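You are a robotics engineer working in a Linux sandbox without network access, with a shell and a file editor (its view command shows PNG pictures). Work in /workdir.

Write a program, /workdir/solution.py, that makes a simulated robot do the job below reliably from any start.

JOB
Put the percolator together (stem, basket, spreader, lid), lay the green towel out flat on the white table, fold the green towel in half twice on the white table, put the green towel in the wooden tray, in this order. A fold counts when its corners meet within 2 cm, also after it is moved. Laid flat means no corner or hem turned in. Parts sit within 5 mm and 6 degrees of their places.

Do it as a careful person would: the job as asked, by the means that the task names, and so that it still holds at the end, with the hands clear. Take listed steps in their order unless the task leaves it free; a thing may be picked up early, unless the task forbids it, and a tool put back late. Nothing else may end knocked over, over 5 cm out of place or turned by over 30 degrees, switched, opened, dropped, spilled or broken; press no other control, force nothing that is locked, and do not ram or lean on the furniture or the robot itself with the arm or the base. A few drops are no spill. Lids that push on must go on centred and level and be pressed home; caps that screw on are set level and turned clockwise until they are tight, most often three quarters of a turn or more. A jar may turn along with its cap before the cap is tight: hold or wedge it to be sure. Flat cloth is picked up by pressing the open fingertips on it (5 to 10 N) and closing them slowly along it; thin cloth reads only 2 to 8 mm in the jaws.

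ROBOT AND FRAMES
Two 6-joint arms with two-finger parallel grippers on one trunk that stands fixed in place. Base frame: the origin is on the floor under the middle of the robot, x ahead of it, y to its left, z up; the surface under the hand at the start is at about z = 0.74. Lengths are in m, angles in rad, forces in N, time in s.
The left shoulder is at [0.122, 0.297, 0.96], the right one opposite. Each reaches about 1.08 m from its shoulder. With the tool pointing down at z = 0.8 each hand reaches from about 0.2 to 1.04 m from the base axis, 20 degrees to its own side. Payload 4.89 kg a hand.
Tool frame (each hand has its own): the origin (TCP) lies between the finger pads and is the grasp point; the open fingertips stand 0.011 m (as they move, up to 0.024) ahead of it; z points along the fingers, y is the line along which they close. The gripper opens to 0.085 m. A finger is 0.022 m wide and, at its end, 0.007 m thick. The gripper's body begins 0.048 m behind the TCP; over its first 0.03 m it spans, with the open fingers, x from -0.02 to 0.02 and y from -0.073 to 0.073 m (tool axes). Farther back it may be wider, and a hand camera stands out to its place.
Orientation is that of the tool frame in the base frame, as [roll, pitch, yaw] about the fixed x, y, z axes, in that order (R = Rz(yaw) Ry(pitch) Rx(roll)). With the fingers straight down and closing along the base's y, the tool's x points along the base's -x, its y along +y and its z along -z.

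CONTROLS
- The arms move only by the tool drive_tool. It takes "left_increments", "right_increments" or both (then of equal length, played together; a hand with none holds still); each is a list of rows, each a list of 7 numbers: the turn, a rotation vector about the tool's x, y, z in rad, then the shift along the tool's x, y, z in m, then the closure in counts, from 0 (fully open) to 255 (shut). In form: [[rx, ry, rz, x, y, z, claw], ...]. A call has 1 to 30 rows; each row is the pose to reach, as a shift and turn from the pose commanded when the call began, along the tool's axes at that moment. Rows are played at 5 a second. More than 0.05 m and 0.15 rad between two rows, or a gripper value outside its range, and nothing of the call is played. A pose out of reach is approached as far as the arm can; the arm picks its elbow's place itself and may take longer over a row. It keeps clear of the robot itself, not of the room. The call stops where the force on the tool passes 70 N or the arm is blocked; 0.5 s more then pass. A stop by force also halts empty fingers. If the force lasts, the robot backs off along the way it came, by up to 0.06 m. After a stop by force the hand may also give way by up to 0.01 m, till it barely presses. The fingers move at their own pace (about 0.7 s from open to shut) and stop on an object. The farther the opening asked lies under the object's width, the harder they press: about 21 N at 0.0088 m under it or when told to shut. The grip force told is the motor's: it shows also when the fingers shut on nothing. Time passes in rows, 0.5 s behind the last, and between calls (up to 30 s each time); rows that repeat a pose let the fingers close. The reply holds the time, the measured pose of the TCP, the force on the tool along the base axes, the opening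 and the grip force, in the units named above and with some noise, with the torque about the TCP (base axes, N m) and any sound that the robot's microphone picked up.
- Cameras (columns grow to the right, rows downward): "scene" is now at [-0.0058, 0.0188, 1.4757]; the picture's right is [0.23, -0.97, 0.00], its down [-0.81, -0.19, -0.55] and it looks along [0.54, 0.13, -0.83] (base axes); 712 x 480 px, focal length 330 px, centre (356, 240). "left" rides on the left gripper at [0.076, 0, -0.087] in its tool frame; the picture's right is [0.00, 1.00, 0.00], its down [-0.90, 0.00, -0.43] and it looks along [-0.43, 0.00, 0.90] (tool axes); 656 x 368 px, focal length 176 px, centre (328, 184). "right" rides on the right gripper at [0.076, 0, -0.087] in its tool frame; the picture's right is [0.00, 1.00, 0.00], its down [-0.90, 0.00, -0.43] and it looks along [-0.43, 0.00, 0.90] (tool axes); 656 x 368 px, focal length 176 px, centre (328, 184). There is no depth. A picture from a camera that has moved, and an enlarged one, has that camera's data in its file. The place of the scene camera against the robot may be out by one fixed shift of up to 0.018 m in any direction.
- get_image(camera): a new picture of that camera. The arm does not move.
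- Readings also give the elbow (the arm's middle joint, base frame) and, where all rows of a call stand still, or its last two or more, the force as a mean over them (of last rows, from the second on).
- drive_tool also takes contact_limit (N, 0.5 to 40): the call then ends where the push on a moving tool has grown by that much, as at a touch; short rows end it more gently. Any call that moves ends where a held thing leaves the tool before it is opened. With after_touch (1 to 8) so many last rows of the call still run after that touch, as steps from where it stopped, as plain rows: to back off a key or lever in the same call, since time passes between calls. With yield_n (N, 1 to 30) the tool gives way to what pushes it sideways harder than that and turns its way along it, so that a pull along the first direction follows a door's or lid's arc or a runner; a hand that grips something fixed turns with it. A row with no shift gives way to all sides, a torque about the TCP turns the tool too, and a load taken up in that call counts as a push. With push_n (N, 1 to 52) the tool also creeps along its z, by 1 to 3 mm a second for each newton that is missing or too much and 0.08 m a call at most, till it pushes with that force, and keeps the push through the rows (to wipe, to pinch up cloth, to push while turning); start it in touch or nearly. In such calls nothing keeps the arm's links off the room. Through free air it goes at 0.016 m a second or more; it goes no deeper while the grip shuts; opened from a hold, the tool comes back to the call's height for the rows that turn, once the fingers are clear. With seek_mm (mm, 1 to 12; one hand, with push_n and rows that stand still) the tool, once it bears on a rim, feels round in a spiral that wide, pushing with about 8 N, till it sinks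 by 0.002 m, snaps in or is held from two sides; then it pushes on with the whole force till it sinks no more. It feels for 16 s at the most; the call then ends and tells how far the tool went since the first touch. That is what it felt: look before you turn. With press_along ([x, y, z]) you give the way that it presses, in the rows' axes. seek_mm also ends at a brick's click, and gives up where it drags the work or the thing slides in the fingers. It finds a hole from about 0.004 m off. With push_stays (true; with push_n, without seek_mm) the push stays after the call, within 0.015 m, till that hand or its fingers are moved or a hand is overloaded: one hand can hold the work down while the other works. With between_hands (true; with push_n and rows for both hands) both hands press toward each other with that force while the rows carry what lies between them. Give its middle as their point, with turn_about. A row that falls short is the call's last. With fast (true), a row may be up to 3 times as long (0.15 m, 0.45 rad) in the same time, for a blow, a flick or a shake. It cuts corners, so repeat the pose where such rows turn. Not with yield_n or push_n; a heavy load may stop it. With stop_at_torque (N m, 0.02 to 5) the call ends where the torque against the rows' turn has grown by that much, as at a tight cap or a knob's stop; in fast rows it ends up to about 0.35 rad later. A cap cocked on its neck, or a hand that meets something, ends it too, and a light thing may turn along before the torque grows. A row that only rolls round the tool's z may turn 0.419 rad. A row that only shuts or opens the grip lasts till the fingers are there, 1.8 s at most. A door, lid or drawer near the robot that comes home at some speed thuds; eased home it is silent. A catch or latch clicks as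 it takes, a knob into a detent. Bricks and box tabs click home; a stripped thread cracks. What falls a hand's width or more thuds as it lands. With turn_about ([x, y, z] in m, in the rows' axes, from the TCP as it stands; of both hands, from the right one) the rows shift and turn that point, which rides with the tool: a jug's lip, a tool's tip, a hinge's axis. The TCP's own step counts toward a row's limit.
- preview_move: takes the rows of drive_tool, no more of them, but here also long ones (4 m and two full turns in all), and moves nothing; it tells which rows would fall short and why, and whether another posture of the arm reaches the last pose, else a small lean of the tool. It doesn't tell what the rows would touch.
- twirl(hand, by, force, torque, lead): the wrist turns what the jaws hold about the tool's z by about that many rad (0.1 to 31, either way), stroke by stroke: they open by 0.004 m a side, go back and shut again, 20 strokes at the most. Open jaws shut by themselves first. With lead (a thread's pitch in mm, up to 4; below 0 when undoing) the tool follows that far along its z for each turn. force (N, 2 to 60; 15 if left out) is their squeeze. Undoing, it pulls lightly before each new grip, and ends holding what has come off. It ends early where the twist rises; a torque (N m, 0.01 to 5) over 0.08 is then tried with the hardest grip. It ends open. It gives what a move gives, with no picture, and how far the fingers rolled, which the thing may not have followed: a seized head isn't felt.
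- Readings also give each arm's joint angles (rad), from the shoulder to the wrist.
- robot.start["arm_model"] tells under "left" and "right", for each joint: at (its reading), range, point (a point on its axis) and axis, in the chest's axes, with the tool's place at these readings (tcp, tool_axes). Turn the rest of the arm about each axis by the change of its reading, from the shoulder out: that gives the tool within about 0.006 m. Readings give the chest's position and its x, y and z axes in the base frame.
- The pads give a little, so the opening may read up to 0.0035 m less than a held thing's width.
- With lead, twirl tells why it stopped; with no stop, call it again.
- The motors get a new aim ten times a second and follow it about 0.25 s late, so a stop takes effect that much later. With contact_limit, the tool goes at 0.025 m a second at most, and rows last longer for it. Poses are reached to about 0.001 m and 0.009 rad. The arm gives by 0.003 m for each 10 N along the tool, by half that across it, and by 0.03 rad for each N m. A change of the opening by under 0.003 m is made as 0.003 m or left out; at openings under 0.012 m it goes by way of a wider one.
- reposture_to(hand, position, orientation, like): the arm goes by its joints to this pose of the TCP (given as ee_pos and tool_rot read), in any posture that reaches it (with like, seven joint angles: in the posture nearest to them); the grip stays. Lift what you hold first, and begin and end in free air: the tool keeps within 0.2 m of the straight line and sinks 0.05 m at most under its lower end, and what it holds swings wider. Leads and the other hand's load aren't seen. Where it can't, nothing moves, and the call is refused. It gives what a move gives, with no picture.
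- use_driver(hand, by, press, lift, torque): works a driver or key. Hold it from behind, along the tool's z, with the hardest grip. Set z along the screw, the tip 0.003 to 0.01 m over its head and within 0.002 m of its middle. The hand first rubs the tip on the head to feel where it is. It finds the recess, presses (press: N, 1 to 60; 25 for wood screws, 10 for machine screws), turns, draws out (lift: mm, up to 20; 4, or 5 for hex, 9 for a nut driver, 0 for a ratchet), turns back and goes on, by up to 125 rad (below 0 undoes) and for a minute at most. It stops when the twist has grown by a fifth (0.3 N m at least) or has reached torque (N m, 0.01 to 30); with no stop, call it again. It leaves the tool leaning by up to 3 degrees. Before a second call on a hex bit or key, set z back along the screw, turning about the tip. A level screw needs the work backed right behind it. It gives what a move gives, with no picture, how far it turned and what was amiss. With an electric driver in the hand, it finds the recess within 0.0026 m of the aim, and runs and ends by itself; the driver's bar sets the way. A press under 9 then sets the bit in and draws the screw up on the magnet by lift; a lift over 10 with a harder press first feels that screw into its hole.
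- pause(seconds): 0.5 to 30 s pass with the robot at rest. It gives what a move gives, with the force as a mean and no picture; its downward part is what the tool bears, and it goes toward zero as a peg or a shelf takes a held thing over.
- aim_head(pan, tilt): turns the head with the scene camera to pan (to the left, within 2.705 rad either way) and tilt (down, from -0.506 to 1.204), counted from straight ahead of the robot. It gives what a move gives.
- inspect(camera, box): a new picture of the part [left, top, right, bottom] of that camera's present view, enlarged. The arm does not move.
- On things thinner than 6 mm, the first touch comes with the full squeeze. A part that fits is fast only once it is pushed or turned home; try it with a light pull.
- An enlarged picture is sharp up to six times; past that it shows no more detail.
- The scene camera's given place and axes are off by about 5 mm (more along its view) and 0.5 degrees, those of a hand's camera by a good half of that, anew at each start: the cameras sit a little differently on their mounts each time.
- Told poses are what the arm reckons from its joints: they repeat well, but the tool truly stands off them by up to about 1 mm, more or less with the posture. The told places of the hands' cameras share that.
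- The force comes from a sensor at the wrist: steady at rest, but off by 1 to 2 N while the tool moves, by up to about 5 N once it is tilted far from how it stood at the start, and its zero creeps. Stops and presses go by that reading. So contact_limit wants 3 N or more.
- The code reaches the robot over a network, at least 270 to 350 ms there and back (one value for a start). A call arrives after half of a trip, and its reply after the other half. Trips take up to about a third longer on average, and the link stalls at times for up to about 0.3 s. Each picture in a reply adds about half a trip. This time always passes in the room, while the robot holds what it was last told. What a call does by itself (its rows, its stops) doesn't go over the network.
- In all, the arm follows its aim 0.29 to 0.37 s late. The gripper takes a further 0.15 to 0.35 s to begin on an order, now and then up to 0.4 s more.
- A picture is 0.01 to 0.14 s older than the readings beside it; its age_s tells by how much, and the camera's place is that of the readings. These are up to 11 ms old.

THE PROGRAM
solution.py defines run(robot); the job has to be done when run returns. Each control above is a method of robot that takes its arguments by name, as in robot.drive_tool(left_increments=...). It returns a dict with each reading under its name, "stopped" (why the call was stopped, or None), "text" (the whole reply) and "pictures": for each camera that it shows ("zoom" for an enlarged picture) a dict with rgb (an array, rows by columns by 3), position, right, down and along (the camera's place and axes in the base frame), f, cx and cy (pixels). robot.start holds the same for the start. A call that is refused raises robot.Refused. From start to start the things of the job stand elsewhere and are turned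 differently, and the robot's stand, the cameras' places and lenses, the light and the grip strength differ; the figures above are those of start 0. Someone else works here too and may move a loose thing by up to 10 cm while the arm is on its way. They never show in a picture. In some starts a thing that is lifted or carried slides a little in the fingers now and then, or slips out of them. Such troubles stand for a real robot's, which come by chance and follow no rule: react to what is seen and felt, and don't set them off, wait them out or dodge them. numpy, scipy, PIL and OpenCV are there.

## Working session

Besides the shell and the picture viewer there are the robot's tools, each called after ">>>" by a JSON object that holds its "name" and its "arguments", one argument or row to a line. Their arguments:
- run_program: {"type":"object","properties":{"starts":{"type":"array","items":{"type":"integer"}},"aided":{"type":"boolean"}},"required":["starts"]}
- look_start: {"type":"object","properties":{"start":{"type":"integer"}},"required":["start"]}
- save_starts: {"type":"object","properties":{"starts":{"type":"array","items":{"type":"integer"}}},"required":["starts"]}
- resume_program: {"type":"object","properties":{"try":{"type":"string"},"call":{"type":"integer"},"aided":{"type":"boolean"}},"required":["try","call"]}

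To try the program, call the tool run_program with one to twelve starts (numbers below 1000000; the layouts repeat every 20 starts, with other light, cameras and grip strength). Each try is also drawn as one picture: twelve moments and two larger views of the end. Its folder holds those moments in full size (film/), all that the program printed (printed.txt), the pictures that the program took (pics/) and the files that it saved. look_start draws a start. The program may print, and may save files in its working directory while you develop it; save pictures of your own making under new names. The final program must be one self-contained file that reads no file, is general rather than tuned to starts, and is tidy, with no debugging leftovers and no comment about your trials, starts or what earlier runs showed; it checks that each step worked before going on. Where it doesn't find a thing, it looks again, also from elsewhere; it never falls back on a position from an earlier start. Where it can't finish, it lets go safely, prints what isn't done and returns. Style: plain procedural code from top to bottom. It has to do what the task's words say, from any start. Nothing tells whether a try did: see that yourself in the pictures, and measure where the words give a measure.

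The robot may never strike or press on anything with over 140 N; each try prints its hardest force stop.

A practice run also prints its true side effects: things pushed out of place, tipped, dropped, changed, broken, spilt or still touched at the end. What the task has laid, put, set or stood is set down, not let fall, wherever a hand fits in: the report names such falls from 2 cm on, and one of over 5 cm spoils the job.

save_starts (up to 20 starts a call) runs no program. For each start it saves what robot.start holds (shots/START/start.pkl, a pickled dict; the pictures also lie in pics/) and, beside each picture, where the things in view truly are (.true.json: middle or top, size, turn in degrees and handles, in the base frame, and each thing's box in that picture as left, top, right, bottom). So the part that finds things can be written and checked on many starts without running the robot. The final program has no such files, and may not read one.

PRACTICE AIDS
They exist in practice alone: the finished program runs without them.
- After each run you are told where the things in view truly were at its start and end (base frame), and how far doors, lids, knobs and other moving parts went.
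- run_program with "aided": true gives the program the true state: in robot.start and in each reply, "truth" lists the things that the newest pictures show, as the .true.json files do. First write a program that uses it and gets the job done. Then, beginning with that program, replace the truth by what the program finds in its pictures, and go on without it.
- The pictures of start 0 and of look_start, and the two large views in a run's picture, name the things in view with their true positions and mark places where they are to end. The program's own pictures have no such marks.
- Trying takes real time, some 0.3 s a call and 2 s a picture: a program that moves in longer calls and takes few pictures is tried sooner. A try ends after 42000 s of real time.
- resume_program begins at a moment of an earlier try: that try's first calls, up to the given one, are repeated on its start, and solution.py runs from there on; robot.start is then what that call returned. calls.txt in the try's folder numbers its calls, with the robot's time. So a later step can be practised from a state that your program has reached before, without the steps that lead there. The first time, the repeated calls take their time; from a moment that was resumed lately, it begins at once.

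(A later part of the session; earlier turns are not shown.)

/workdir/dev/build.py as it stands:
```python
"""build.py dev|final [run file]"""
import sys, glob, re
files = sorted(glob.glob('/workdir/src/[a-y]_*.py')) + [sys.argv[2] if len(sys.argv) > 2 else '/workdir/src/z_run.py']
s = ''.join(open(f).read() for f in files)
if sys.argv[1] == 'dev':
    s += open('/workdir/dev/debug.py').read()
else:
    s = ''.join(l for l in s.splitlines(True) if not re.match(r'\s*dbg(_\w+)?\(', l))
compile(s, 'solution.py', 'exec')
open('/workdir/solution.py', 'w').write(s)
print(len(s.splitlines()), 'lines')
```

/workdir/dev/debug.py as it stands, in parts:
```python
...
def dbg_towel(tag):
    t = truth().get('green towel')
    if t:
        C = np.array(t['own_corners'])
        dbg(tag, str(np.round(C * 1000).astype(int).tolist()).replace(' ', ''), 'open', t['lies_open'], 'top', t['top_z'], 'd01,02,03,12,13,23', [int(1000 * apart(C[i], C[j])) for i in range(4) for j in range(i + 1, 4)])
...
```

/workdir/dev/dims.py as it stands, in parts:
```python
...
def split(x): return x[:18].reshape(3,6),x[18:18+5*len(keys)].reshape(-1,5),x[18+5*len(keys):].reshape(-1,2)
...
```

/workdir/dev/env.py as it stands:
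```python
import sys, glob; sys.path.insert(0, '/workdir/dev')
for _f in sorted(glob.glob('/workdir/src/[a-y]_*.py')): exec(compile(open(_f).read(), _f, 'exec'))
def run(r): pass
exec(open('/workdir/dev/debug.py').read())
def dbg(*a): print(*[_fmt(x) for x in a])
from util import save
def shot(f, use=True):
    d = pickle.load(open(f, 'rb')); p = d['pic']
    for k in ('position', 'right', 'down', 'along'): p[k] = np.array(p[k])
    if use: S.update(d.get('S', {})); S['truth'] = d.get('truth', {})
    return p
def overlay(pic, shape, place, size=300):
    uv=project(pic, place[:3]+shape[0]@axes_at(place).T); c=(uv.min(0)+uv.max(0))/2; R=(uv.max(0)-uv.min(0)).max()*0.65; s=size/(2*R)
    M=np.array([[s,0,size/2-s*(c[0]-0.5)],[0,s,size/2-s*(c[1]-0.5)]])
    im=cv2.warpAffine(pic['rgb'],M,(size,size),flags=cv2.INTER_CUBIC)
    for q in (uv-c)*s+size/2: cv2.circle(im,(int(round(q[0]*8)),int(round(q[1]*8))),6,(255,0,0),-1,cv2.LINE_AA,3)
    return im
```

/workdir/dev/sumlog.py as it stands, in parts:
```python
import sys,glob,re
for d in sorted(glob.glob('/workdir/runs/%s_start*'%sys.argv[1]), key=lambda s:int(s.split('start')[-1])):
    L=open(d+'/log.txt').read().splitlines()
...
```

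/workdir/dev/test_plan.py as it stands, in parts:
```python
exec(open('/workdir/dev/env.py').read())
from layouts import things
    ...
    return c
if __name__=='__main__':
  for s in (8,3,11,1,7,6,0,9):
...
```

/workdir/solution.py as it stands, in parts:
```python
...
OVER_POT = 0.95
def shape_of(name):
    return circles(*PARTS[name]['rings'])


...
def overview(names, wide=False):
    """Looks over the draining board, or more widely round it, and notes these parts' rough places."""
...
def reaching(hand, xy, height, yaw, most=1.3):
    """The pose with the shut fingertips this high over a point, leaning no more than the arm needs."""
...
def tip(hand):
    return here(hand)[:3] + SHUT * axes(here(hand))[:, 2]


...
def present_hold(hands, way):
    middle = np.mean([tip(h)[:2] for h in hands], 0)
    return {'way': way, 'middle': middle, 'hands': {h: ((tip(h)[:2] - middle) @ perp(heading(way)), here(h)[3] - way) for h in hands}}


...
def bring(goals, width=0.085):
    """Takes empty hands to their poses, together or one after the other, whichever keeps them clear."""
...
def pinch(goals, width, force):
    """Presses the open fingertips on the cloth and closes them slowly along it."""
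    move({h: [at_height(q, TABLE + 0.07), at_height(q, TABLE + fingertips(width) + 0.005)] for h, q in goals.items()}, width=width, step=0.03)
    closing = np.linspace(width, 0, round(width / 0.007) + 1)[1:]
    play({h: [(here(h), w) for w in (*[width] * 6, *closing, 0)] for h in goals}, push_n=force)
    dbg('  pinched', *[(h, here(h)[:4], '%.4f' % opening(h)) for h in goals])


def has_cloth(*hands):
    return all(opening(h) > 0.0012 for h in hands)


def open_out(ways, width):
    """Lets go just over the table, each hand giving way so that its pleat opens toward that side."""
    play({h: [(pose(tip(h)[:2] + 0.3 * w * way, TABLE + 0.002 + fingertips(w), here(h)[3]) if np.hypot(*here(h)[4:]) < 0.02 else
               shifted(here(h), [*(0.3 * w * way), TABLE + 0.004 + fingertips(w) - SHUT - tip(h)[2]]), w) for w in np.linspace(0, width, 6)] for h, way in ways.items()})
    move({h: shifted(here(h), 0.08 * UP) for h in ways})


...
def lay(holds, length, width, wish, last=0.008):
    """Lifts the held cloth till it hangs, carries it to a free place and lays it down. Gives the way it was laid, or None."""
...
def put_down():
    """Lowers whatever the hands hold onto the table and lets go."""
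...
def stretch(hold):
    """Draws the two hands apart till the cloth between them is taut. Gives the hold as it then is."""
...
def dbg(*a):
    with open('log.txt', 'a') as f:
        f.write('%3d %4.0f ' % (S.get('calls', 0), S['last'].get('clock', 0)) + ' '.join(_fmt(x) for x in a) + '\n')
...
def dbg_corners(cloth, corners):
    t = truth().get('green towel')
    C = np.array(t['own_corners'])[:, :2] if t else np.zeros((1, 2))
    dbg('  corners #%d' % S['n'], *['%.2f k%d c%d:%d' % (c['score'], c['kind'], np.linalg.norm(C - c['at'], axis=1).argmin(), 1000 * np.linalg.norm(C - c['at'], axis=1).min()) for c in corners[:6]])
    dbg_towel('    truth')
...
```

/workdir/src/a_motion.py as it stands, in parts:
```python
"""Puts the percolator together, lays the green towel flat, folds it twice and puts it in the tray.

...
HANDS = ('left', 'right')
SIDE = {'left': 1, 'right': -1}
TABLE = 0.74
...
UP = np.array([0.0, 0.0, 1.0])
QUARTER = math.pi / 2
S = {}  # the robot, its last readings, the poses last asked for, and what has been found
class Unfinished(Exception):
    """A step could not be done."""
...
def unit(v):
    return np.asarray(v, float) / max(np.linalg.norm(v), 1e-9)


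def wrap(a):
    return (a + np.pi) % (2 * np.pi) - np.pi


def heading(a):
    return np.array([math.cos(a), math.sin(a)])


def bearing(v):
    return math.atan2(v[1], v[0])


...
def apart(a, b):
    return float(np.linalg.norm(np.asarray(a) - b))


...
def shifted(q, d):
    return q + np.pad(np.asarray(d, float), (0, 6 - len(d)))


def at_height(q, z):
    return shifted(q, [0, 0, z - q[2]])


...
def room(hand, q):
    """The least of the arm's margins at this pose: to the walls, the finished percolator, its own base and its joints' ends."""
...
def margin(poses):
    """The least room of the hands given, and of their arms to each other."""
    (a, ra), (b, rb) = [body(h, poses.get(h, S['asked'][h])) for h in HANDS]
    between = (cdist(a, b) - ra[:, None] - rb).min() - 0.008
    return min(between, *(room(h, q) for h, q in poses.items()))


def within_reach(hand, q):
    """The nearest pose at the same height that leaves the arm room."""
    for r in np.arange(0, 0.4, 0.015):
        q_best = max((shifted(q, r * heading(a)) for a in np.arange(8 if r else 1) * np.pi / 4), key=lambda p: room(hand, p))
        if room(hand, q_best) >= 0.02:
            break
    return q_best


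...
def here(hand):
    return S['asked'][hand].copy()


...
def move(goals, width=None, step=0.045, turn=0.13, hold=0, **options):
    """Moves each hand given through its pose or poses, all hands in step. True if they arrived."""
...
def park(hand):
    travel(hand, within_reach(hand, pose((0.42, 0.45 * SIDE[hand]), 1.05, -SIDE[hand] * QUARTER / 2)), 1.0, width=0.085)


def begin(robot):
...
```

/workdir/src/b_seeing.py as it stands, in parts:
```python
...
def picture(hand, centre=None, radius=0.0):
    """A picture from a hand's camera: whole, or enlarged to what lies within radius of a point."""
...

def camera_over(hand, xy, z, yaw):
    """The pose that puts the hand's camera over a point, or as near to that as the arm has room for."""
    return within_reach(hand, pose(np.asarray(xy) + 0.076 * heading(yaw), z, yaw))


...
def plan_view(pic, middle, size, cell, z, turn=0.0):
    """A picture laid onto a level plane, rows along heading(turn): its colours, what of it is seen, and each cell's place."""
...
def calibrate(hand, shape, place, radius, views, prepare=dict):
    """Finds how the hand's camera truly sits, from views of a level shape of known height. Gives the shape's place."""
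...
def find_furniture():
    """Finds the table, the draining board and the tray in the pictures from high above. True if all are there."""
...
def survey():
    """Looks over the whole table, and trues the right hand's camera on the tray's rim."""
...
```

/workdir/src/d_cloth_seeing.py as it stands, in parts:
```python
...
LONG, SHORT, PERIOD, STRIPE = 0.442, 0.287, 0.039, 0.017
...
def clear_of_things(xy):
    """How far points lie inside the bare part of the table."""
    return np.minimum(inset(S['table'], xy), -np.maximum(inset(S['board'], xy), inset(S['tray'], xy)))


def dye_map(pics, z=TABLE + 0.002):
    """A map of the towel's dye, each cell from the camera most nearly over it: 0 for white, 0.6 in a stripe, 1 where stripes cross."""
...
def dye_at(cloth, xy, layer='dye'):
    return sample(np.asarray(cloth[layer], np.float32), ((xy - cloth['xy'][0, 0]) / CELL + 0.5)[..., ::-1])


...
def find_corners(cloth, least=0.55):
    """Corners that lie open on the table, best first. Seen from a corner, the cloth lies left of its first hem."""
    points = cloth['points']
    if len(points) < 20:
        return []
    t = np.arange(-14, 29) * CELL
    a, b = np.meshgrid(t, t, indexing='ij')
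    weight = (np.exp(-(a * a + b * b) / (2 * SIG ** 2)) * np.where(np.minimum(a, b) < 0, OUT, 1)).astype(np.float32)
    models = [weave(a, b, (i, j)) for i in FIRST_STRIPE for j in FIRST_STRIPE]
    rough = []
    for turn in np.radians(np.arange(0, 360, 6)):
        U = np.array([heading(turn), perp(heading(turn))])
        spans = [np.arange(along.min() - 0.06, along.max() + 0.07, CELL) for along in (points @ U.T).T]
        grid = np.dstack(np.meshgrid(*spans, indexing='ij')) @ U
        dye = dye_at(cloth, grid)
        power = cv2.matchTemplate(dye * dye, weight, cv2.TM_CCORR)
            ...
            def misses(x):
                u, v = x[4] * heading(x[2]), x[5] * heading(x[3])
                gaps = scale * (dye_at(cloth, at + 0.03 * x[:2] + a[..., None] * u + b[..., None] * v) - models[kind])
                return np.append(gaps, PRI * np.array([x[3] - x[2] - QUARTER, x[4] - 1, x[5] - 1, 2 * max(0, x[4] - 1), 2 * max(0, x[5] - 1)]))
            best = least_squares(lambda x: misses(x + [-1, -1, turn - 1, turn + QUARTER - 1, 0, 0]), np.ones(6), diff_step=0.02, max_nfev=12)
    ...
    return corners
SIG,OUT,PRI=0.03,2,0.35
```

View /tmp/m.png

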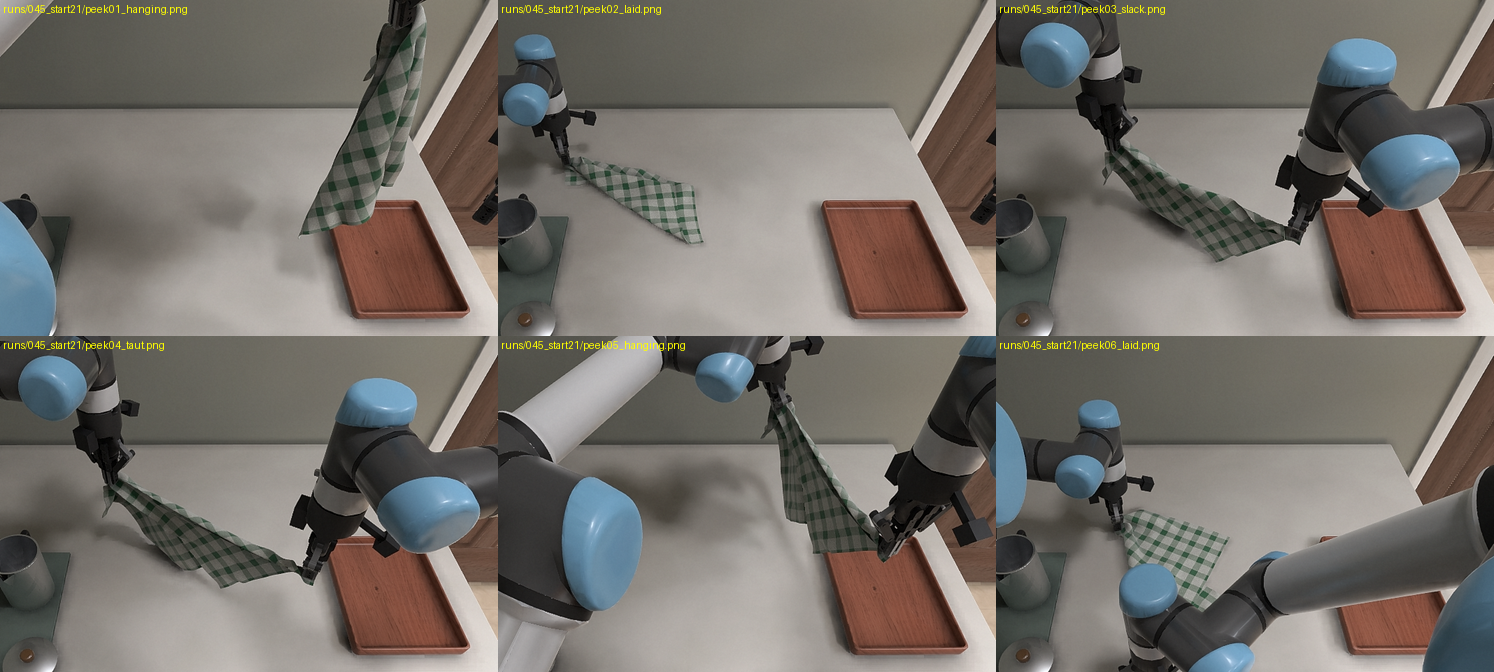

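```bash
cd /workdir && cat > dev/plan.py <<'E'
"""plan.py out.png scale  run:shotA+shotB ...   top views from shots"""
exec(open('/workdir/dev/env.py').read())
import sys
def topview(files, cell=0.0015, size=(0.66,0.75)):
    pics=[shot(f) for f in files]
    t=S['truth'].get('green towel'); C=np.array(t['own_corners'])[:,:2] if t else None
    mid=np.array([0.6,S['table']['at'][1]+0.0]) if C is None else (C.min(0)+C.max(0))/2
    out=0; sl=np.inf
    for p in pics:
        rgb,seen,xy=plan_view(p,mid,size,cell,TABLE+0.002)
        s=np.where(seen,np.linalg.norm(xy-p['position'][:2],axis=2),np.inf)
        out=np.where((s<sl)[...,None],rgb,out); sl=np.minimum(s,sl)
    im=np.ascontiguousarray(np.clip(out,0,255).astype(np.uint8)[::-1,::-1])
    f=lambda q:(int(round((xy[-1,-1,1]-q[1])/cell)),int(round((xy[-1,-1,0]-q[0])/cell)))
    if C is not None:
        for i,c in enumerate(C):
            cv2.circle(im,f(c),3,(255,0,0),1); cv2.putText(im,str(i),tuple(np.add(f(c),(5,-5)).tolist()),0,0.45,(255,0,0),1)
    cv2.putText(im,'/'.join(files[0].split('/')[-2:]),(3,12),0,0.4,(0,0,160),1)
    return im,f,pics
def files_of(a):
    r,s=a.split(':'); d=glob.glob('/workdir/runs/%s*'%r.replace('_','_start'))[0] if '_' not in r else '/workdir/runs/'+r.replace('_','_start')
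    return ['%s/shot%03d.pkl'%(d,int(k)) for k in s.split('+')]
def grid(ims,cols):
    while len(ims)%cols: ims.append(0*ims[0])
    return np.vstack([np.hstack(ims[i:i+cols]) for i in range(0,len(ims),cols)])
if __name__=='__main__':
    ims=[topview(files_of(a))[0] for a in sys.argv[2:]]
    cv2.imwrite(sys.argv[1],grid(ims,min(3,len(ims)))[...,::-1])
E
python3 dev/plan.py /tmp/m.png 045_21:18+19 045_21:21 045_21:23+24 045_22:18+19 045_22:21 045_22:23+24
```

```text
(no output)
```

View /tmp/m.png

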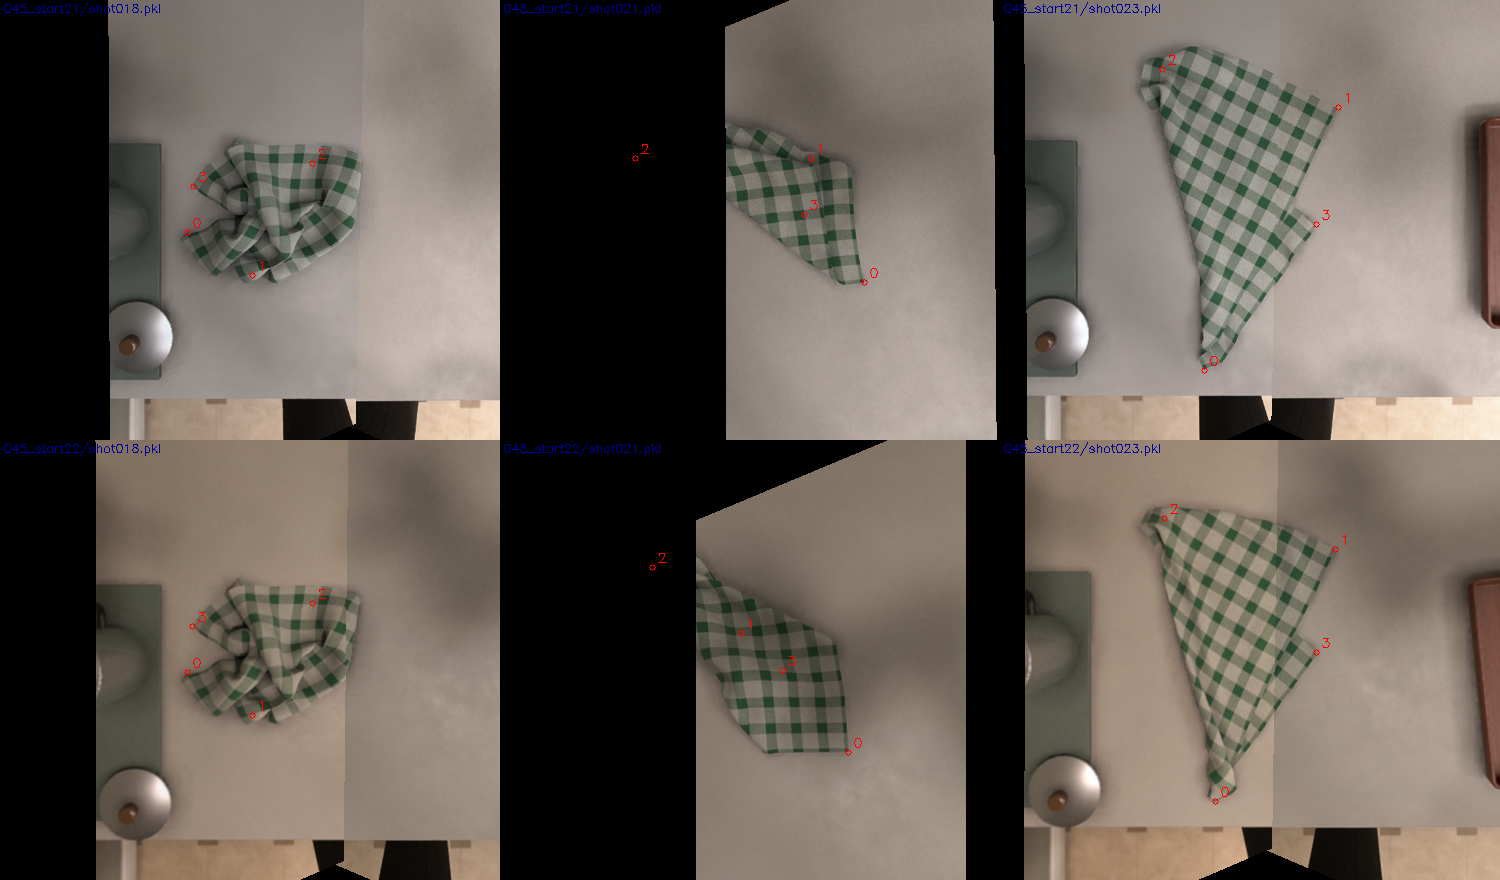

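```bash
cd /workdir && python3 - <<'E'
import re
s=open('src/d_cloth_seeing.py').read()
s=s.replace("(2 * SIG ** 2)","(2 * 0.03 ** 2)").replace("< 0, OUT, 1)","< 0, 2, 1)").replace("PRI * np.array","0.35 * np.array").replace("SIG,OUT,PRI=0.03,2,0.35\n","")
s+='''

def far_tip(cloth, origin):
    """The cloth's farthest end from a point, told like a corner; for where no corner lies open."""
    points = cloth['points']
    end = points[np.linalg.norm(points - origin, axis=1).argmax()]
    inward = bearing(points[np.linalg.norm(points - end, axis=1) < 0.06].mean(0) - end)
    return {'at': end, 'hems': [heading(inward - 0.4), heading(inward + 0.4)], 'score': 0.5}


def open_hems(corners):
    """The pairs of corners with a whole hem between them, each with that hem's length."""
    pairs = [(a, b, b['at'] - a['at']) for a in corners for b in corners]
    return [(a, b, size) for a, b, d in pairs for size in (LONG, SHORT)
            if -0.035 < np.linalg.norm(d) - size < 0.012 and min(a['hems'][0] @ unit(d), -b['hems'][1] @ unit(d)) > 0.92]
'''
open('src/d_cloth_seeing.py','w').write(s)

s=open('src/a_motion.py').read()
s=s.replace('''def within_reach(hand, q):
    """The nearest pose at the same height that leaves the arm room."""
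    for r in np.arange(0, 0.4, 0.015):
        q_best = max((shifted(q, r * heading(a)) for a in np.arange(8 if r else 1) * np.pi / 4), key=lambda p: room(hand, p))
        if room(hand, q_best) >= 0.02:''','''def room_beside(hand, q):
    return margin({hand: q})


def within_reach(hand, q, free=room):
    """The nearest pose at the same height that leaves the arm room."""
    for r in np.arange(0, 0.4, 0.015):
        q_best = max((shifted(q, r * heading(a)) for a in np.arange(8 if r else 1) * np.pi / 4), key=lambda p: free(hand, p))
        if free(hand, q_best) >= 0.02:''')
open('src/a_motion.py','w').write(s)
s=open('src/b_seeing.py').read()
s=s.replace("def camera_over(hand, xy, z, yaw):","def camera_over(hand, xy, z, yaw, free=room):").replace("0.076 * heading(yaw), z, yaw))","0.076 * heading(yaw), z, yaw), free)")
open('src/b_seeing.py','w').write(s)
E
cat > src/f_flatten.py <<'E'


# ---------------------------------------------------------------- laying the towel flat

INSET_ALONG, INSET_ACROSS = 0.032, 0.011  # where a corner is pinched: along one hem, and in from it


def find_work_place():
    """Notes the middle of the bare table between the board and the tray."""
    line = np.stack([np.full(200, max(0.55, S['table']['at'][0] - 0.17)), np.linspace(S['tray']['at'][1], S['board']['at'][1], 200)], 1)
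    clear = np.minimum(*[clear_of_things(line + [dx, 0]) for dx in (-0.08, 0.08)])
    S['middle'] = line[clear >= min(0, clear.max())].mean(0)


def look_at_towel():
    """The dye map from both hands' cameras, side by side over the work place."""
    for z, radius in ((1.1, 0.22), (1.2, 0.5)):
        spots = {h: S['middle'] + [0.03, SIDE[h] * 0.12] for h in HANDS}
        bring({h: camera_over(h, spots[h], z, SIDE[h] * QUARTER) for h in HANDS})
        cloth = dye_map([picture(h, np.append(spots[h] + [0, SIDE[h] * 0.04], TABLE), radius) for h in HANDS])
        if len(cloth['points']) > 1500:
            return cloth
    raise Unfinished('the towel was not found on the table')


def still_there(hand, cloth, xy):
    """Whether the cloth under the hand still lies as it did in the map."""
    now = dye_map([picture(hand, np.append(xy, TABLE), 0.1)])
    patch = xy + np.mgrid[-0.06:0.06:41j, -0.06:0.06:41j].T
    seen = (dye_at(now, patch, 'known') > 0.99) & (dye_at(cloth, patch, 'known') > 0.99)
    new = dye_at(now, patch)[seen]
    alike = max((new * old).sum() / (0.5 * (new * new + old * old).sum() + 1e-6) for old in (dye_at(cloth, patch + d)[seen] for d in 0.003 * np.mgrid[-1:2, -1:2].reshape(2, -1).T))
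    dbg('  still there', alike, seen.mean())
    return alike > 0.6


def corner_pinches(hand, corner, held):
    """The poses for pinching a corner so that it can hang by this hem: the jaws close along the other one."""
    along, across = corner['hems'][1 - held], corner['hems'][held]
    xy = corner['at'] + INSET_ALONG * along + INSET_ACROSS * across
    yaws = wrap(bearing(along) + QUARTER * np.array([-1, 1]))
    return [reaching(hand, xy, 0.005, yaw, 0.14) for yaw in yaws]


def fit_for(poses):
    """How well these pinching poses can be reached: zero at best."""
    clear = min(clear_of_things(q[:2]) for q in poses.values())
    return 20 * min(0, margin(poses) - 0.015) + 10 * np.clip(clear - 0.035, -0.03, 0) - 0.02 * sum(abs(q[3] - SIDE[h] * 0.5) for h, q in poses.items())


def take_corners(cloth, poses):
    """Pinches at these poses, if the cloth still lies there. True if the hands then hold cloth."""
    for width, force in ((0.045, 7), (0.06, 10)):
        if not bring({h: at_height(q, TABLE + 0.11) for h, q in poses.items()}) or not all(still_there(h, cloth, q[:2]) for h, q in poses.items()):
            return False
        pinch(poses, width, force)
        move({h: shifted(here(h), 0.012 * UP) for h in poses})
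        poses = {h: q for h, q in poses.items() if not has_cloth(h)}
        if not poses:
            return True
        move({h: here(h) for h in poses}, width=width, hold=1)
    return False


def other(hand):
    return HANDS[hand == 'left']


def trail_out(hand, way):
    """Lets the towel hang from one hand, and draws it out on the table for the other one."""
    base = np.array([0.06, -0.42 * SIDE[hand]])

    def wish(middles, way):
        far = [np.linalg.norm(middles + s * heading(way) - base, axis=1) for s in (-0.25, 0.0)]
        return 10 * np.maximum(0, np.maximum(*far) - 0.82) + 10 * np.maximum(0, 0.36 - far[0]) + 0.3 * (1 - SIDE[hand] * math.sin(way))
    return lay([present_hold([hand], way)], 0.5, 0.2, wish, 0.015)


def in_the_middle(middles, way):
    return 0.5 * np.linalg.norm(middles - S['middle'], axis=1) + 0.1 * abs(math.sin(way))


def hang_out(outward):
    """With a corner in each hand, draws the towel taut and lays it down. outward gives each hand's yaw counted
    from its corner's point. Gives the way that it was laid, or None, and the hands' span."""
    line = unit(tip('left')[:2] - tip('right')[:2])
    hold = present_hold(HANDS, bearing(line) - QUARTER)
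    hold['hands'] = {h: (beside, yaw + np.clip(wrap(bearing(SIDE[h] * line) + outward[h] - here(h)[3]), -0.8, 0.8)) for h, (beside, yaw) in hold['hands'].items()}
    hold, span = stretch(hold)
    if not has_cloth(*HANDS):
        return None, span
    back = dict(hold, way=hold['way'] + np.pi, hands={h: (-beside, yaw - np.pi) for h, (beside, yaw) in hold['hands'].items()})
    return lay([hold, back], (LONG if span < 0.32 else SHORT) - 0.02, span + 0.03, in_the_middle), span


def open_by_corners(cloth, corners):
    """Takes the towel hand over hand by the corners that trail when it is laid down, till the hands have a hem between them."""
    corners = corners[:3] + [far_tip(cloth, S['middle'] + 0.5 * heading(a)) for a in np.arange(4) * QUARTER]
    tries = [(h, c, q) for h in HANDS for c in corners for held in (0, 1) for q in corner_pinches(h, c, held)]
    hand, corner, q = max(tries, key=lambda t: t[1]['score'] + fit_for({t[0]: t[2]}) + 0.05 * SIDE[t[0]] * (t[2][1] - S['middle'][1]))
    park(other(hand))
    if not take_corners(cloth, {hand: q}):
        return
    outward = {hand: q[3] - bearing(-sum(corner['hems']))}
    way = trail_out(hand, bearing(-sum(corner['hems'])))
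    spot = tip(hand)[:2] - 0.36 * heading(way or 0)
    for turn in range(3):
        if way is None:
            return
        held_at, hand = tip(hand)[:2], other(hand)
        bring({hand: camera_over(hand, spot, 1.1, SIDE[hand] * QUARTER, room_beside)})
        cloth = dye_map([picture(hand, np.append(spot, TABLE), 0.24)])
        if len(cloth['points']) < 500:
            return
        corners = [c for c in find_corners(cloth) if apart(c['at'], held_at) > 0.19 and (turn == 0 or (held_at - c['at']) @ heading(way) > 0.1)]
        dbg_corners(cloth, corners)
        corners.append(far_tip(cloth, spot + 0.5 * heading(way)))
        tries = [(c, q) for c in corners for q in corner_pinches(hand, c, int(np.argmax(c['hems'] @ (held_at - c['at']))))]
        corner, q = max(tries, key=lambda t: t[0]['score'] + fit_for({hand: t[1]}))
        if not take_corners(cloth, {hand: q}):
            return
        outward[hand] = q[3] - bearing(-sum(corner['hems']))
        way, span = hang_out(outward)
        if way is None:
            return
        spot = (tip('left') + tip('right'))[:2] / 2 - 0.16 * heading(way)
        done = turn > 0 and min(abs(span + 0.035 - size) for size in (LONG, SHORT)) < 0.035
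        open_out({h: heading(way) for h in HANDS if done or h != hand}, 0.045)
        if done:
            return


def lay_by_hem(cloth, hems):
    """Pinches the two corners of a hem that lies open, lets the towel hang and lays it down. False if there is none in reach."""
    tries = []
    for a, b, size in hems:
        for ends in (HANDS, HANDS[::-1]):
            tries += [(min(a['score'], b['score']) + fit_for(dict(zip(ends, (qa, qb)))), dict(zip(ends, (qa, qb))), size, bearing(b['at'] - a['at']) - QUARTER)
                      for qa in corner_pinches(ends[0], a, 0) for qb in corner_pinches(ends[1], b, 1)]
    worth, poses, size, way = max(tries, key=lambda t: t[0], default=(0, 0, 0, 0))
    dbg('  by hem', worth, size, way)
    if worth < 0.5:
        return False
    if take_corners(cloth, poses):
        hold = present_hold(HANDS, way)
        hold['hands'] = {h: (math.copysign(size / 2 - INSET_ACROSS - 0.002, beside), np.pi * round(yaw / np.pi)) for h, (beside, yaw) in hold['hands'].items()}
        way = lay([hold], LONG + SHORT - size - INSET_ALONG, size, in_the_middle)
        if way is not None:
            open_out({h: heading(way) for h in HANDS}, 0.045)
    return True
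E
cat > dev/r1.py <<'E'


def run(robot):
    begin(robot)
    survey()
    park('right')
    S['over'] = OVER_POT
    views = [((0.04, 0.0), 0.95, -QUARTER), ((-0.07, 0.0), 0.96, 0), ((0.0, -0.11), 1.06, 0), ((0.0, -0.07), 0.96, QUARTER), ((0.08, 0.0), 1.02, 2 * QUARTER), ((0.0, 0.09), 1.0, 2 * QUARTER)]
    overview(['pot'])
    S['pot'] = calibrate('left', shape_of('pot'), S['pot'], 0.075, views) * [1, 1, 1, 0, 0, 0]
    find_furniture()
    S['assembled'] = True
    find_work_place()
    dbg('middle', S['middle'])
    for k in range(3):
        cloth = look_at_towel()
        corners = find_corners(cloth)
        dbg('LOOK', k)
        dbg_corners(cloth, corners)
        if not lay_by_hem(cloth, open_hems(corners)):
            open_by_corners(cloth, corners)
        put_down()
    cloth = look_at_towel()
    dbg('LOOK end')
    dbg_corners(cloth, find_corners(cloth))
E
python3 dev/build.py dev dev/r1.py && python3 -m pyflakes solution.py 2>/dev/null | head
```

```text
1267 lines
```

>>> {"name": "run_program", "arguments": {
  "starts": [21,23,24],
  "aided": true
}}

```text
start 21: the program ran to its end; ended at 104 s after 55 calls; force stops 0; side effects: none; picture: runs/046_start21/film.png
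truly, at the start (base frame, m): pump stem middle [0.67, 0.492, 0.808], turned -123.0 degrees; coffee basket middle [0.478, 0.463, 0.769], turned -90.0 degrees; spreader disc middle [0.357, 0.5, 0.757], turned -170.0 degrees; percolator lid middle [0.368, 0.299, 0.767], turned -168.0 degrees; green towel middle [0.541, 0.105, 0.757], its own corners [[0.518, 0.231, 0.741], [0.453, 0.134, 0.741], [0.621, 0.044, 0.741], [0.587, 0.223, 0.741]], 31% lying open; white table top [0.675, -0.005, 0.74], turned -90.0 degrees; linen tray top [0.532, -0.443, 0.745], turned -90.0 degrees; percolator pot middle [0.546, 0.335, 0.814], turned -90.0 degrees; draining board middle [0.475, 0.395, 0.744], turned -90.0 degrees
truly, at the end (base frame, m): pump stem middle [0.67, 0.492, 0.808], turned -123.0 degrees; coffee basket middle [0.478, 0.463, 0.769], turned -90.0 degrees; spreader disc middle [0.357, 0.5, 0.757], turned -170.0 degrees; percolator lid middle [0.368, 0.299, 0.767], turned -168.0 degrees; green towel middle [0.541, 0.105, 0.757], its own corners [[0.518, 0.231, 0.741], [0.453, 0.134, 0.741], [0.621, 0.044, 0.741], [0.587, 0.223, 0.741]], 31% lying open; white table top [0.675, -0.005, 0.74], turned -90.0 degrees; linen tray top [0.532, -0.443, 0.745], turned -90.0 degrees; percolator pot middle [0.546, 0.335, 0.814], turned -90.0 degrees; wooden tray middle [0.532, -0.443, 0.754], turned -90.0 degrees; draining board middle [0.475, 0.395, 0.744], turned -90.0 degrees

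start 23: the program ran to its end; ended at 426 s after 174 calls; force stops 0; side effects: none; picture: runs/046_start23/film.png
truly, at the start (base frame, m): pump stem middle [0.713, 0.704, 0.811], turned 17.0 degrees; coffee basket middle [0.579, 0.681, 0.769], turned -165.0 degrees; spreader disc middle [0.425, 0.707, 0.757], turned 50.0 degrees; percolator lid middle [0.468, 0.497, 0.767], turned 98.0 degrees; green towel middle [0.641, 0.305, 0.757], its own corners [[0.618, 0.431, 0.741], [0.553, 0.334, 0.741], [0.721, 0.244, 0.741], [0.687, 0.423, 0.741]], 31% lying open; white table top [0.775, 0.195, 0.74], turned -90.0 degrees; linen tray top [0.643, -0.222, 0.745], turned -116.0 degrees; percolator pot middle [0.646, 0.535, 0.814], turned -90.0 degrees; draining board middle [0.575, 0.595, 0.744], turned -90.0 degrees
truly, at the end (base frame, m): pump stem middle [0.713, 0.704, 0.811], turned 17.0 degrees; coffee basket middle [0.579, 0.681, 0.769], turned -165.0 degrees; spreader disc middle [0.425, 0.707, 0.757], turned 50.0 degrees; percolator lid middle [0.468, 0.497, 0.767], turned 98.0 degrees; green towel middle [0.607, 0.258, 0.743], its own corners [[0.443, 0.11, 0.741], [0.821, 0.139, 0.741], [0.795, 0.422, 0.742], [0.601, 0.311, 0.746]], 75% lying open; white table top [0.775, 0.195, 0.74], turned -90.0 degrees; linen tray top [0.643, -0.222, 0.745], turned -116.0 degrees; percolator pot middle [0.646, 0.535, 0.814], turned -90.0 degrees; wooden tray middle [0.643, -0.222, 0.754], turned -116.0 degrees; draining board middle [0.575, 0.595, 0.744], turned -90.0 degrees

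start 24: the program ran to its end; ended at 272 s after 114 calls; force stops 0; side effects: none; picture: runs/046_start24/film.png
truly, at the start (base frame, m): pump stem middle [0.718, 0.541, 0.811], turned 51.0 degrees; coffee basket middle [0.571, 0.498, 0.769], turned 19.0 degrees; spreader disc middle [0.436, 0.52, 0.757], turned -17.0 degrees; percolator lid middle [0.458, 0.327, 0.767], turned -175.0 degrees; green towel middle [0.641, 0.155, 0.757], its own corners [[0.618, 0.281, 0.741], [0.553, 0.184, 0.741], [0.721, 0.094, 0.741], [0.687, 0.273, 0.741]], 31% lying open; white table top [0.775, 0.045, 0.74], turned -90.0 degrees; linen tray top [0.597, -0.373, 0.745], turned -79.0 degrees; percolator pot middle [0.646, 0.385, 0.814], turned -90.0 degrees; draining board middle [0.575, 0.445, 0.744], turned -90.0 degrees
truly, at the end (base frame, m): pump stem middle [0.718, 0.541, 0.811], turned 51.0 degrees; coffee basket middle [0.571, 0.498, 0.769], turned 19.0 degrees; spreader disc middle [0.436, 0.52, 0.757], turned -17.0 degrees; percolator lid middle [0.458, 0.327, 0.767], turned -175.0 degrees; green towel middle [0.769, 0.039, 0.747], its own corners [[0.796, 0.195, 0.741], [0.837, 0.16, 0.755], [0.743, -0.103, 0.742], [0.723, -0.086, 0.741]], 28% lying open; white table top [0.775, 0.045, 0.74], turned -90.0 degrees; linen tray top [0.597, -0.373, 0.745], turned -79.0 degrees; percolator pot middle [0.646, 0.385, 0.814], turned -90.0 degrees; draining board middle [0.575, 0.445, 0.744], turned -90.0 degrees; wooden tray middle [0.597, -0.373, 0.754], turned -79.0 degrees
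```

```bash
cd /workdir && for s in 21 23 24; do echo == $s; sed -n '/middle/,$p' runs/046_start$s/log.txt | grep -v 'hanging\|slack\|peek.. taut' | cut -c1-190 | sed 's/ d01,02,03,12,13,23//'; done
```

```text
== 21
 34   58 middle [ 0.55   -0.0288]
 37   64 LOOK 0
 37   64   corners #19 0.94 k3 c2:78 0.83 k1 c0:13 0.83 k2 c3:3 0.74 k3 c2:111 0.69 k2 c1:65 0.56 k0 c1:28
 37   64     truth [[518,231,741],[453,134,741],[621,44,741],[587,223,741]] open 0.310 top 0.806 (116 213 69 190 160 182)
 37   64   by hem 0.524 0.287 -2.244
 39   71   still there 0.545 1.000
 43   78 LOOK 1
 43   78   corners #22 0.93 k3 c2:78 0.84 k1 c0:13 0.83 k2 c3:3 0.76 k3 c2:109 0.69 k2 c1:64 0.56 k0 c1:27
 43   78     truth [[518,231,741],[453,134,741],[621,44,741],[587,223,741]] open 0.310 top 0.806 (116 213 69 190 160 182)
 43   78   by hem 0.525 0.287 -2.248
 45   84   still there 0.537 1.000
 49   90 LOOK 2
 49   90   corners #25 0.94 k3 c2:78 0.82 k1 c0:13 0.82 k2 c3:3 0.74 k3 c2:112 0.68 k2 c1:64 0.56 k0 c1:27
 49   90     truth [[518,231,741],[453,134,741],[621,44,741],[587,223,741]] open 0.310 top 0.806 (116 213 69 190 160 182)
 49   90   by hem 0.522 0.287 -2.246
 51   97   still there 0.538 1.000
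 55  103 LOOK end
 55  103   corners #28 0.94 k3 c2:78 0.83 k1 c0:13 0.83 k2 c3:3 0.75 k3 c2:110 0.69 k2 c1:64 0.56 k0 c1:27
 55  103     truth [[518,231,741],[453,134,741],[621,44,741],[587,223,741]] open 0.310 top 0.806 (116 213 69 190 160 182)
 55  103 real time 91
== 23
 34   60 middle [0.6075 0.1783]
 37   68 LOOK 0
 37   68   corners #19 0.89 k3 c2:73 0.83 k1 c0:13 0.82 k2 c3:2 0.78 k3 c2:112 0.68 k2 c1:63
 37   68     truth [[618,431,741],[553,334,741],[721,244,741],[687,423,741]] open 0.310 top 0.806 (116 213 69 190 160 182)
 37   68   by hem 0 0 0
 40   77   still there 0.913 0.999
 42   84   pinched (right [ 0.73    0.2024  0.767  -0.2288] 0.0024)
 43   85   lay 0.185 end [ 0.9 -0.1] way -0.785 margin 0.026
 48  102     peek02 laid [[643,250,744],[686,46,741],[890,-43,741],[769,108,741]] open 0.310 top 0.771 (208 383 189 222 103 193)
 50  107   corners #21 0.80 k1 c1:42 0.76 k3 c0:56 0.72 k2 c0:12 0.71 k3 c3:90
 50  107     truth [[643,250,744],[686,46,741],[890,-43,741],[769,108,741]] open 0.310 top 0.771 (208 383 189 222 103 193)
 52  112   still there 0.943 0.990
 54  124   pinched (left [ 0.6561  0.081   0.7658 -0.0492] 0.0064)
 58  133   stopped: stopped in row 6 (right hand): the force on the tool changed by as much as was asked; the commanded pose now l
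 58  133   taut True 0.338 (0.700 -0.400 -0.400) (-0.800 -0.100 1.000) 0.0024 0.0024
 59  133   lay 0.045 end [0.775 0.18 ] way 0.000 margin 0.050
 63  145     peek06 laid [[654,437,742],[557,211,742],[701,-44,741],[505,183,741]] open 0.580 top 0.763 (245 483 294 292 59 299)
 68  153   corners #23 0.90 k1 c3:1
 68  153     truth [[654,436,742],[561,208,742],[708,-40,741],[512,176,741]] open 0.600 top 0.763 (246 479 296 288 58 291)
 70  159   still there 0.968 1.000
 72  165   pinched (right [0.5459 0.1724 0.7653 1.0665] 0.0024)
 76  174   stopped: stopped in row 7 (left hand): the force on the tool changed by as much as was asked; the commanded pose now li
 76  174   taut True 0.328 (-1.800 -0.700 -0.500) (3.000 0.300 -0.200) 0.0024 0.0024
 77  174   lay 0.042 end [0.475 0.18 ] way 3.142 margin 0.027
 81  186     peek10 laid [[595,247,741],[630,210,756],[744,105,741],[496,18,741]] open 0.400 top 0.779 (53 205 249 155 234 262)
 86  197   corners #25 0.88 k3 c2:4 0.73 k3 c1:84 0.69 k3 c0:46 0.66 k1 c2:53
 86  197     truth [[594,247,741],[626,212,756],[741,103,741],[496,18,741]] open 0.400 top 0.770 (49 205 249 159 234 259)
 88  201   still there 0.971 0.990
 90  208   pinched (left [0.719  0.1345 0.7653 0.3121] 0.0024)
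 94  217   stopped: stopped in row 11 (right hand): the force on the tool changed by as much as was asked; the commanded pose now 
 94  217   taut True 0.352 (-2.200 -0.600 -1.200) (2.500 1.000 0.100) 0.0024 0.0024
 95  217   lay 0.046 end [0.475 0.18 ] way 3.142 margin 0.027
 99  229     peek14 laid [[671,-9,741],[685,374,741],[479,372,747],[496,17,749]] open 0.650 top 0.765 (383 426 177 206 404 355)
109  248 LOOK 1
109  248   corners #28 0.91 k1 c1:2 0.91 k2 c0:32 0.71 k2 c3:34 0.61 k3 c2:20
109  248     truth [[666,-17,741],[684,374,741],[477,370,760],[464,3,742]] open 0.670 top 0.767 (391 431 202 207 431 367)
109  248   by hem 0.859 0.442 -0.039
111  252   still there 0.938 0.998
112  252   still there 0.992 0.985
114  264   pinched (right [ 0.6425 -0.0269  0.7656 -1.9203] 0.0032) (left [0.6553 0.3549 0.7654 1.7471] 0.0024)
115  265   lay 15.381 end [0.9  0.18] way 0.262 margin -0.062
116  273   stopped: short f: [0.0, -6.109] / chest position: [0.0002, 0.0002, 0.96] / chest axes: [[1.0, 0.0, 0.0], [0.0, 1.0, 0.0
117  275   stopped: short , -6.109] / chest position: [0.0003, 0.0002, 0.96] / chest axes: [[1.0, 0.0, -0.0001], [0.0, 1.0, 0.0], 
122  284 LOOK 2
122  284   corners #32 0.82 k3 c2:5 0.80 k3 c1:38 0.80 k2 c0:26 0.73 k2 c3:2 0.73 k1 c0:51 0.64 k3 c0:96
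122  284     truth [[682,-96,750],[673,302,749],[570,338,742],[539,-58,751]] open 0.450 top 0.779 (398 448 147 109 384 397)
122  284   by hem 0 0 0
125  294   still there 0.904 0.983
127  305   pinched (left [0.5893 0.3051 0.7661 0.2081] 0.0076)
128  307   lay 0.851 end [0.55 0.36] way 2.094 margin 0.029
134  327     peek16 laid [[707,-21,759],[538,313,760],[542,376,745],[696,30,741]] open 0.380 top 0.790 (374 430 55 64 324 378)
136  332   corners #34 0.83 k0 c0:10 0.81 k1 c3:143
136  332     truth [[707,-21,759],[538,313,760],[542,376,745],[696,30,741]] open 0.380 top 0.790 (374 430 55 64 324 378)
138  335   still there 0.948 1.000
140  347   pinched (right [ 0.726  -0.0043  0.7663 -0.9857] 0.0069)
144  355   stopped: stopped in row 5 (right hand): the force on the tool changed by as much as was asked; the commanded pose now l
144  355   taut True 0.428 (-0.200 -1.500 -1.400) (-0.100 0.200 0.700) 0.0028 0.0024
145  355   lay 0.064 end [0.5 0.2] way 3.142 margin 0.025
149  368     peek20 laid [[498,-17,741],[468,408,743],[504,426,742],[631,72,743]] open 0.470 top 0.774 (426 443 160 40 373 376)
154  377   corners #36 0.58 k3 c3:115
154  377     truth [[498,-18,741],[428,392,742],[507,441,742],[630,74,743]] open 0.500 top 0.771 (415 459 160 92 376 387)
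156  381   still there 0.928 1.000
158  392   pinched (left [0.6335 0.2025 0.7658 0.688 ] 0.0032)
162  400   stopped: stopped in row 6 (right hand): the force on the tool changed by as much as was asked; the commanded pose now l
162  400   taut True 0.280 (-1.800 -1.100 -1.400) (1.800 0.900 0.200) 0.0032 0.0024
163  400   lay 0.149 end [0.475 0.24 ] way 2.880 margin 0.026
168  417     peek24 laid [[435,104,741],[821,139,741],[790,418,759],[595,305,748]] open 0.720 top 0.765 (387 474 257 281 280 225)
174  425 LOOK end
174  425   corners #39 0.92 k1 c1:0 0.89 k3 c2:2 0.71 k3 c0:50 0.66 k1 c3:138 0.63 k3 c3:127 0.62 k3 c0:141
174  425     truth [[443,110,741],[821,139,741],[795,422,742],[601,311,746]] open 0.750 top 0.767 (379 470 255 284 279 223)
174  425 real time 1682
== 24
 34   62 middle [0.6075 0.0406]
 37   69 LOOK 0
 37   69   corners #19 0.85 k3 c2:75 0.83 k2 c3:2 0.83 k1 c0:12 0.67 k2 c1:61 0.57 k2 c2:118
 37   69     truth [[618,281,741],[553,184,741],[721,94,741],[687,273,741]] open 0.310 top 0.806 (116 213 69 190 160 182)
 37   69   by hem 0 0 0
 40   79   still there 0.938 0.998
 42   91   pinched (right [ 0.7341  0.0533  0.7663 -0.2549] 0.0076)
 43   93   lay 0.137 end [ 0.9  -0.22] way -0.785 margin 0.026
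 48  110     peek02 laid [[630,110,741],[743,-139,741],[882,-206,741],[671,-81,741]] open 0.380 top 0.783 (273 404 195 154 92 245)
 50  115   corners #21 0.91 k0 c0:1 0.73 k2 c0:90 0.66 k3 c1:148 0.59 k2 c0:143
 50  115     truth [[630,110,741],[743,-139,741],[882,-206,741],[671,-81,741]] open 0.380 top 0.783 (273 404 195 154 92 245)
 52  119   still there 0.979 0.998
 54  126   pinched (left [0.6627 0.0934 0.7659 1.4578] 0.0024)
 58  134   stopped: stopped in row 7 (right hand): the force on the tool changed by as much as was asked; the commanded pose now l
 58  134   taut True 0.434 (1.700 -2.100 -0.200) (-0.700 1.800 0.700) 0.0024 0.0024
 59  134   lay 0.023 end [0.475 0.04 ] way 3.142 margin 0.042
 63  147     peek06 laid [[477,270,742],[635,-107,741],[475,-153,742],[649,76,741]] open 0.490 top 0.770 (408 423 259 166 183 287)
 68  155   corners #23 0.91 k2 c3:2 0.84 k3 c1:23
 68  155     truth [[477,270,741],[637,-108,741],[469,-131,751],[648,79,741]] open 0.510 top 0.770 (410 401 256 169 187 276)
 70  158   still there 0.987 1.000
 72  166   pinched (right [ 0.6221  0.0635  0.7652 -0.7434] 0.0024)
 76  174   stopped: stopped in row 3 (left hand): the force on the tool changed by as much as was asked; the commanded pose now li
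 76  174   taut True 0.247 (1.500 -1.600 0.200) (-1.200 2.100 0.600) 0.0024 0.0024
 77  174   lay 0.132 end [0.45 0.04] way 3.142 margin 0.025
 82  190     peek10 laid [[453,175,742],[829,194,741],[846,-96,741],[457,-92,742]] open 0.850 top 0.763 (376 477 267 290 469 389)
 88  199 LOOK 1
 88  199   corners #26 0.91 k2 c1:3 0.89 k3 c2:3 0.81 k1 c3:30 0.57 k3 c0:63
 88  199     truth [[452,175,754],[827,195,741],[846,-96,741],[466,-103,743]] open 0.860 top 0.759 (375 478 278 291 468 380)
 88  199   by hem 0.853 0.287 0.087
 90  203   still there 0.988 0.998
 91  203   still there 0.993 0.993
 93  212   pinched (right [ 0.8165 -0.0866  0.7652 -1.4402] 0.0024) (left [0.7929 0.1816 0.766  1.6586] 0.0024)
 94  213   lay 1.940 end [ 0.9  -0.06] way -0.524 margin -0.011
 95  220   stopped: short f: [2.443, -3.491] / chest position: [-0.0, -0.0, 0.9601] / chest axes: [[1.0, 0.0, 0.0], [0.0, 1.0, 0.0
101  232 LOOK 2
101  232   corners #30 0.81 k0 c0:6 0.77 k1 c3:34 0.71 k0 c1:53 0.61 k2 c2:33
101  232     truth [[710,229,741],[753,213,752],[745,-57,749],[693,-60,742]] open 0.230 top 0.784 (47 288 289 270 279 52)
101  232   by hem 0.728 0.287 -3.308
103  237   still there 0.923 0.996
104  237   still there 0.929 0.998
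106  249   pinched (left [0.739  0.2201 0.7685 1.4596] 0.0068) (right [ 0.6935 -0.0472  0.7704 -1.7845] 0.0064)
107  251   lay 25.215 end [0.5 0. ] way -3.142 margin -0.089
108  260   stopped: short  of: [0.0, -6.109] / chest position: [-0.0, -0.0, 0.9601] / chest axes: [[1.0, 0.0, 0.0], [0.0, 1.0, 0.0
109  262   stopped: short , -6.109] / chest position: [0.0001, -0.0, 0.9601] / chest axes: [[1.0, 0.0, -0.0001], [0.0, 1.0, 0.0], 
114  271 LOOK end
114  271   corners #34 0.82 k2 c2:45 0.82 k1 c3:47 0.78 k0 c0:58 0.73 k2 c1:25
114  271     truth [[796,195,741],[837,160,755],[743,-103,742],[723,-86,741]] open 0.280 top 0.769 (55 302 290 279 271 26)
114  271 real time 929
```

```bash
cd /workdir && python3 dev/plan.py /tmp/m.png 046_23:21 046_23:23 046_23:27+28 046_24:21 046_24:23 046_24:25+26; grep -n "short" -B3 -A3 runs/046_start24/calls.txt | cut -c1-300 | head -20; sed -n 93,97p runs/046_start24/calls.txt | cut -c1-300
```

```text
93 212.1 s drive_tool
94 213.4 s drive_tool
95 219.6 s drive_tool
96 223.3 s drive_tool
97 226.9 s drive_tool
```

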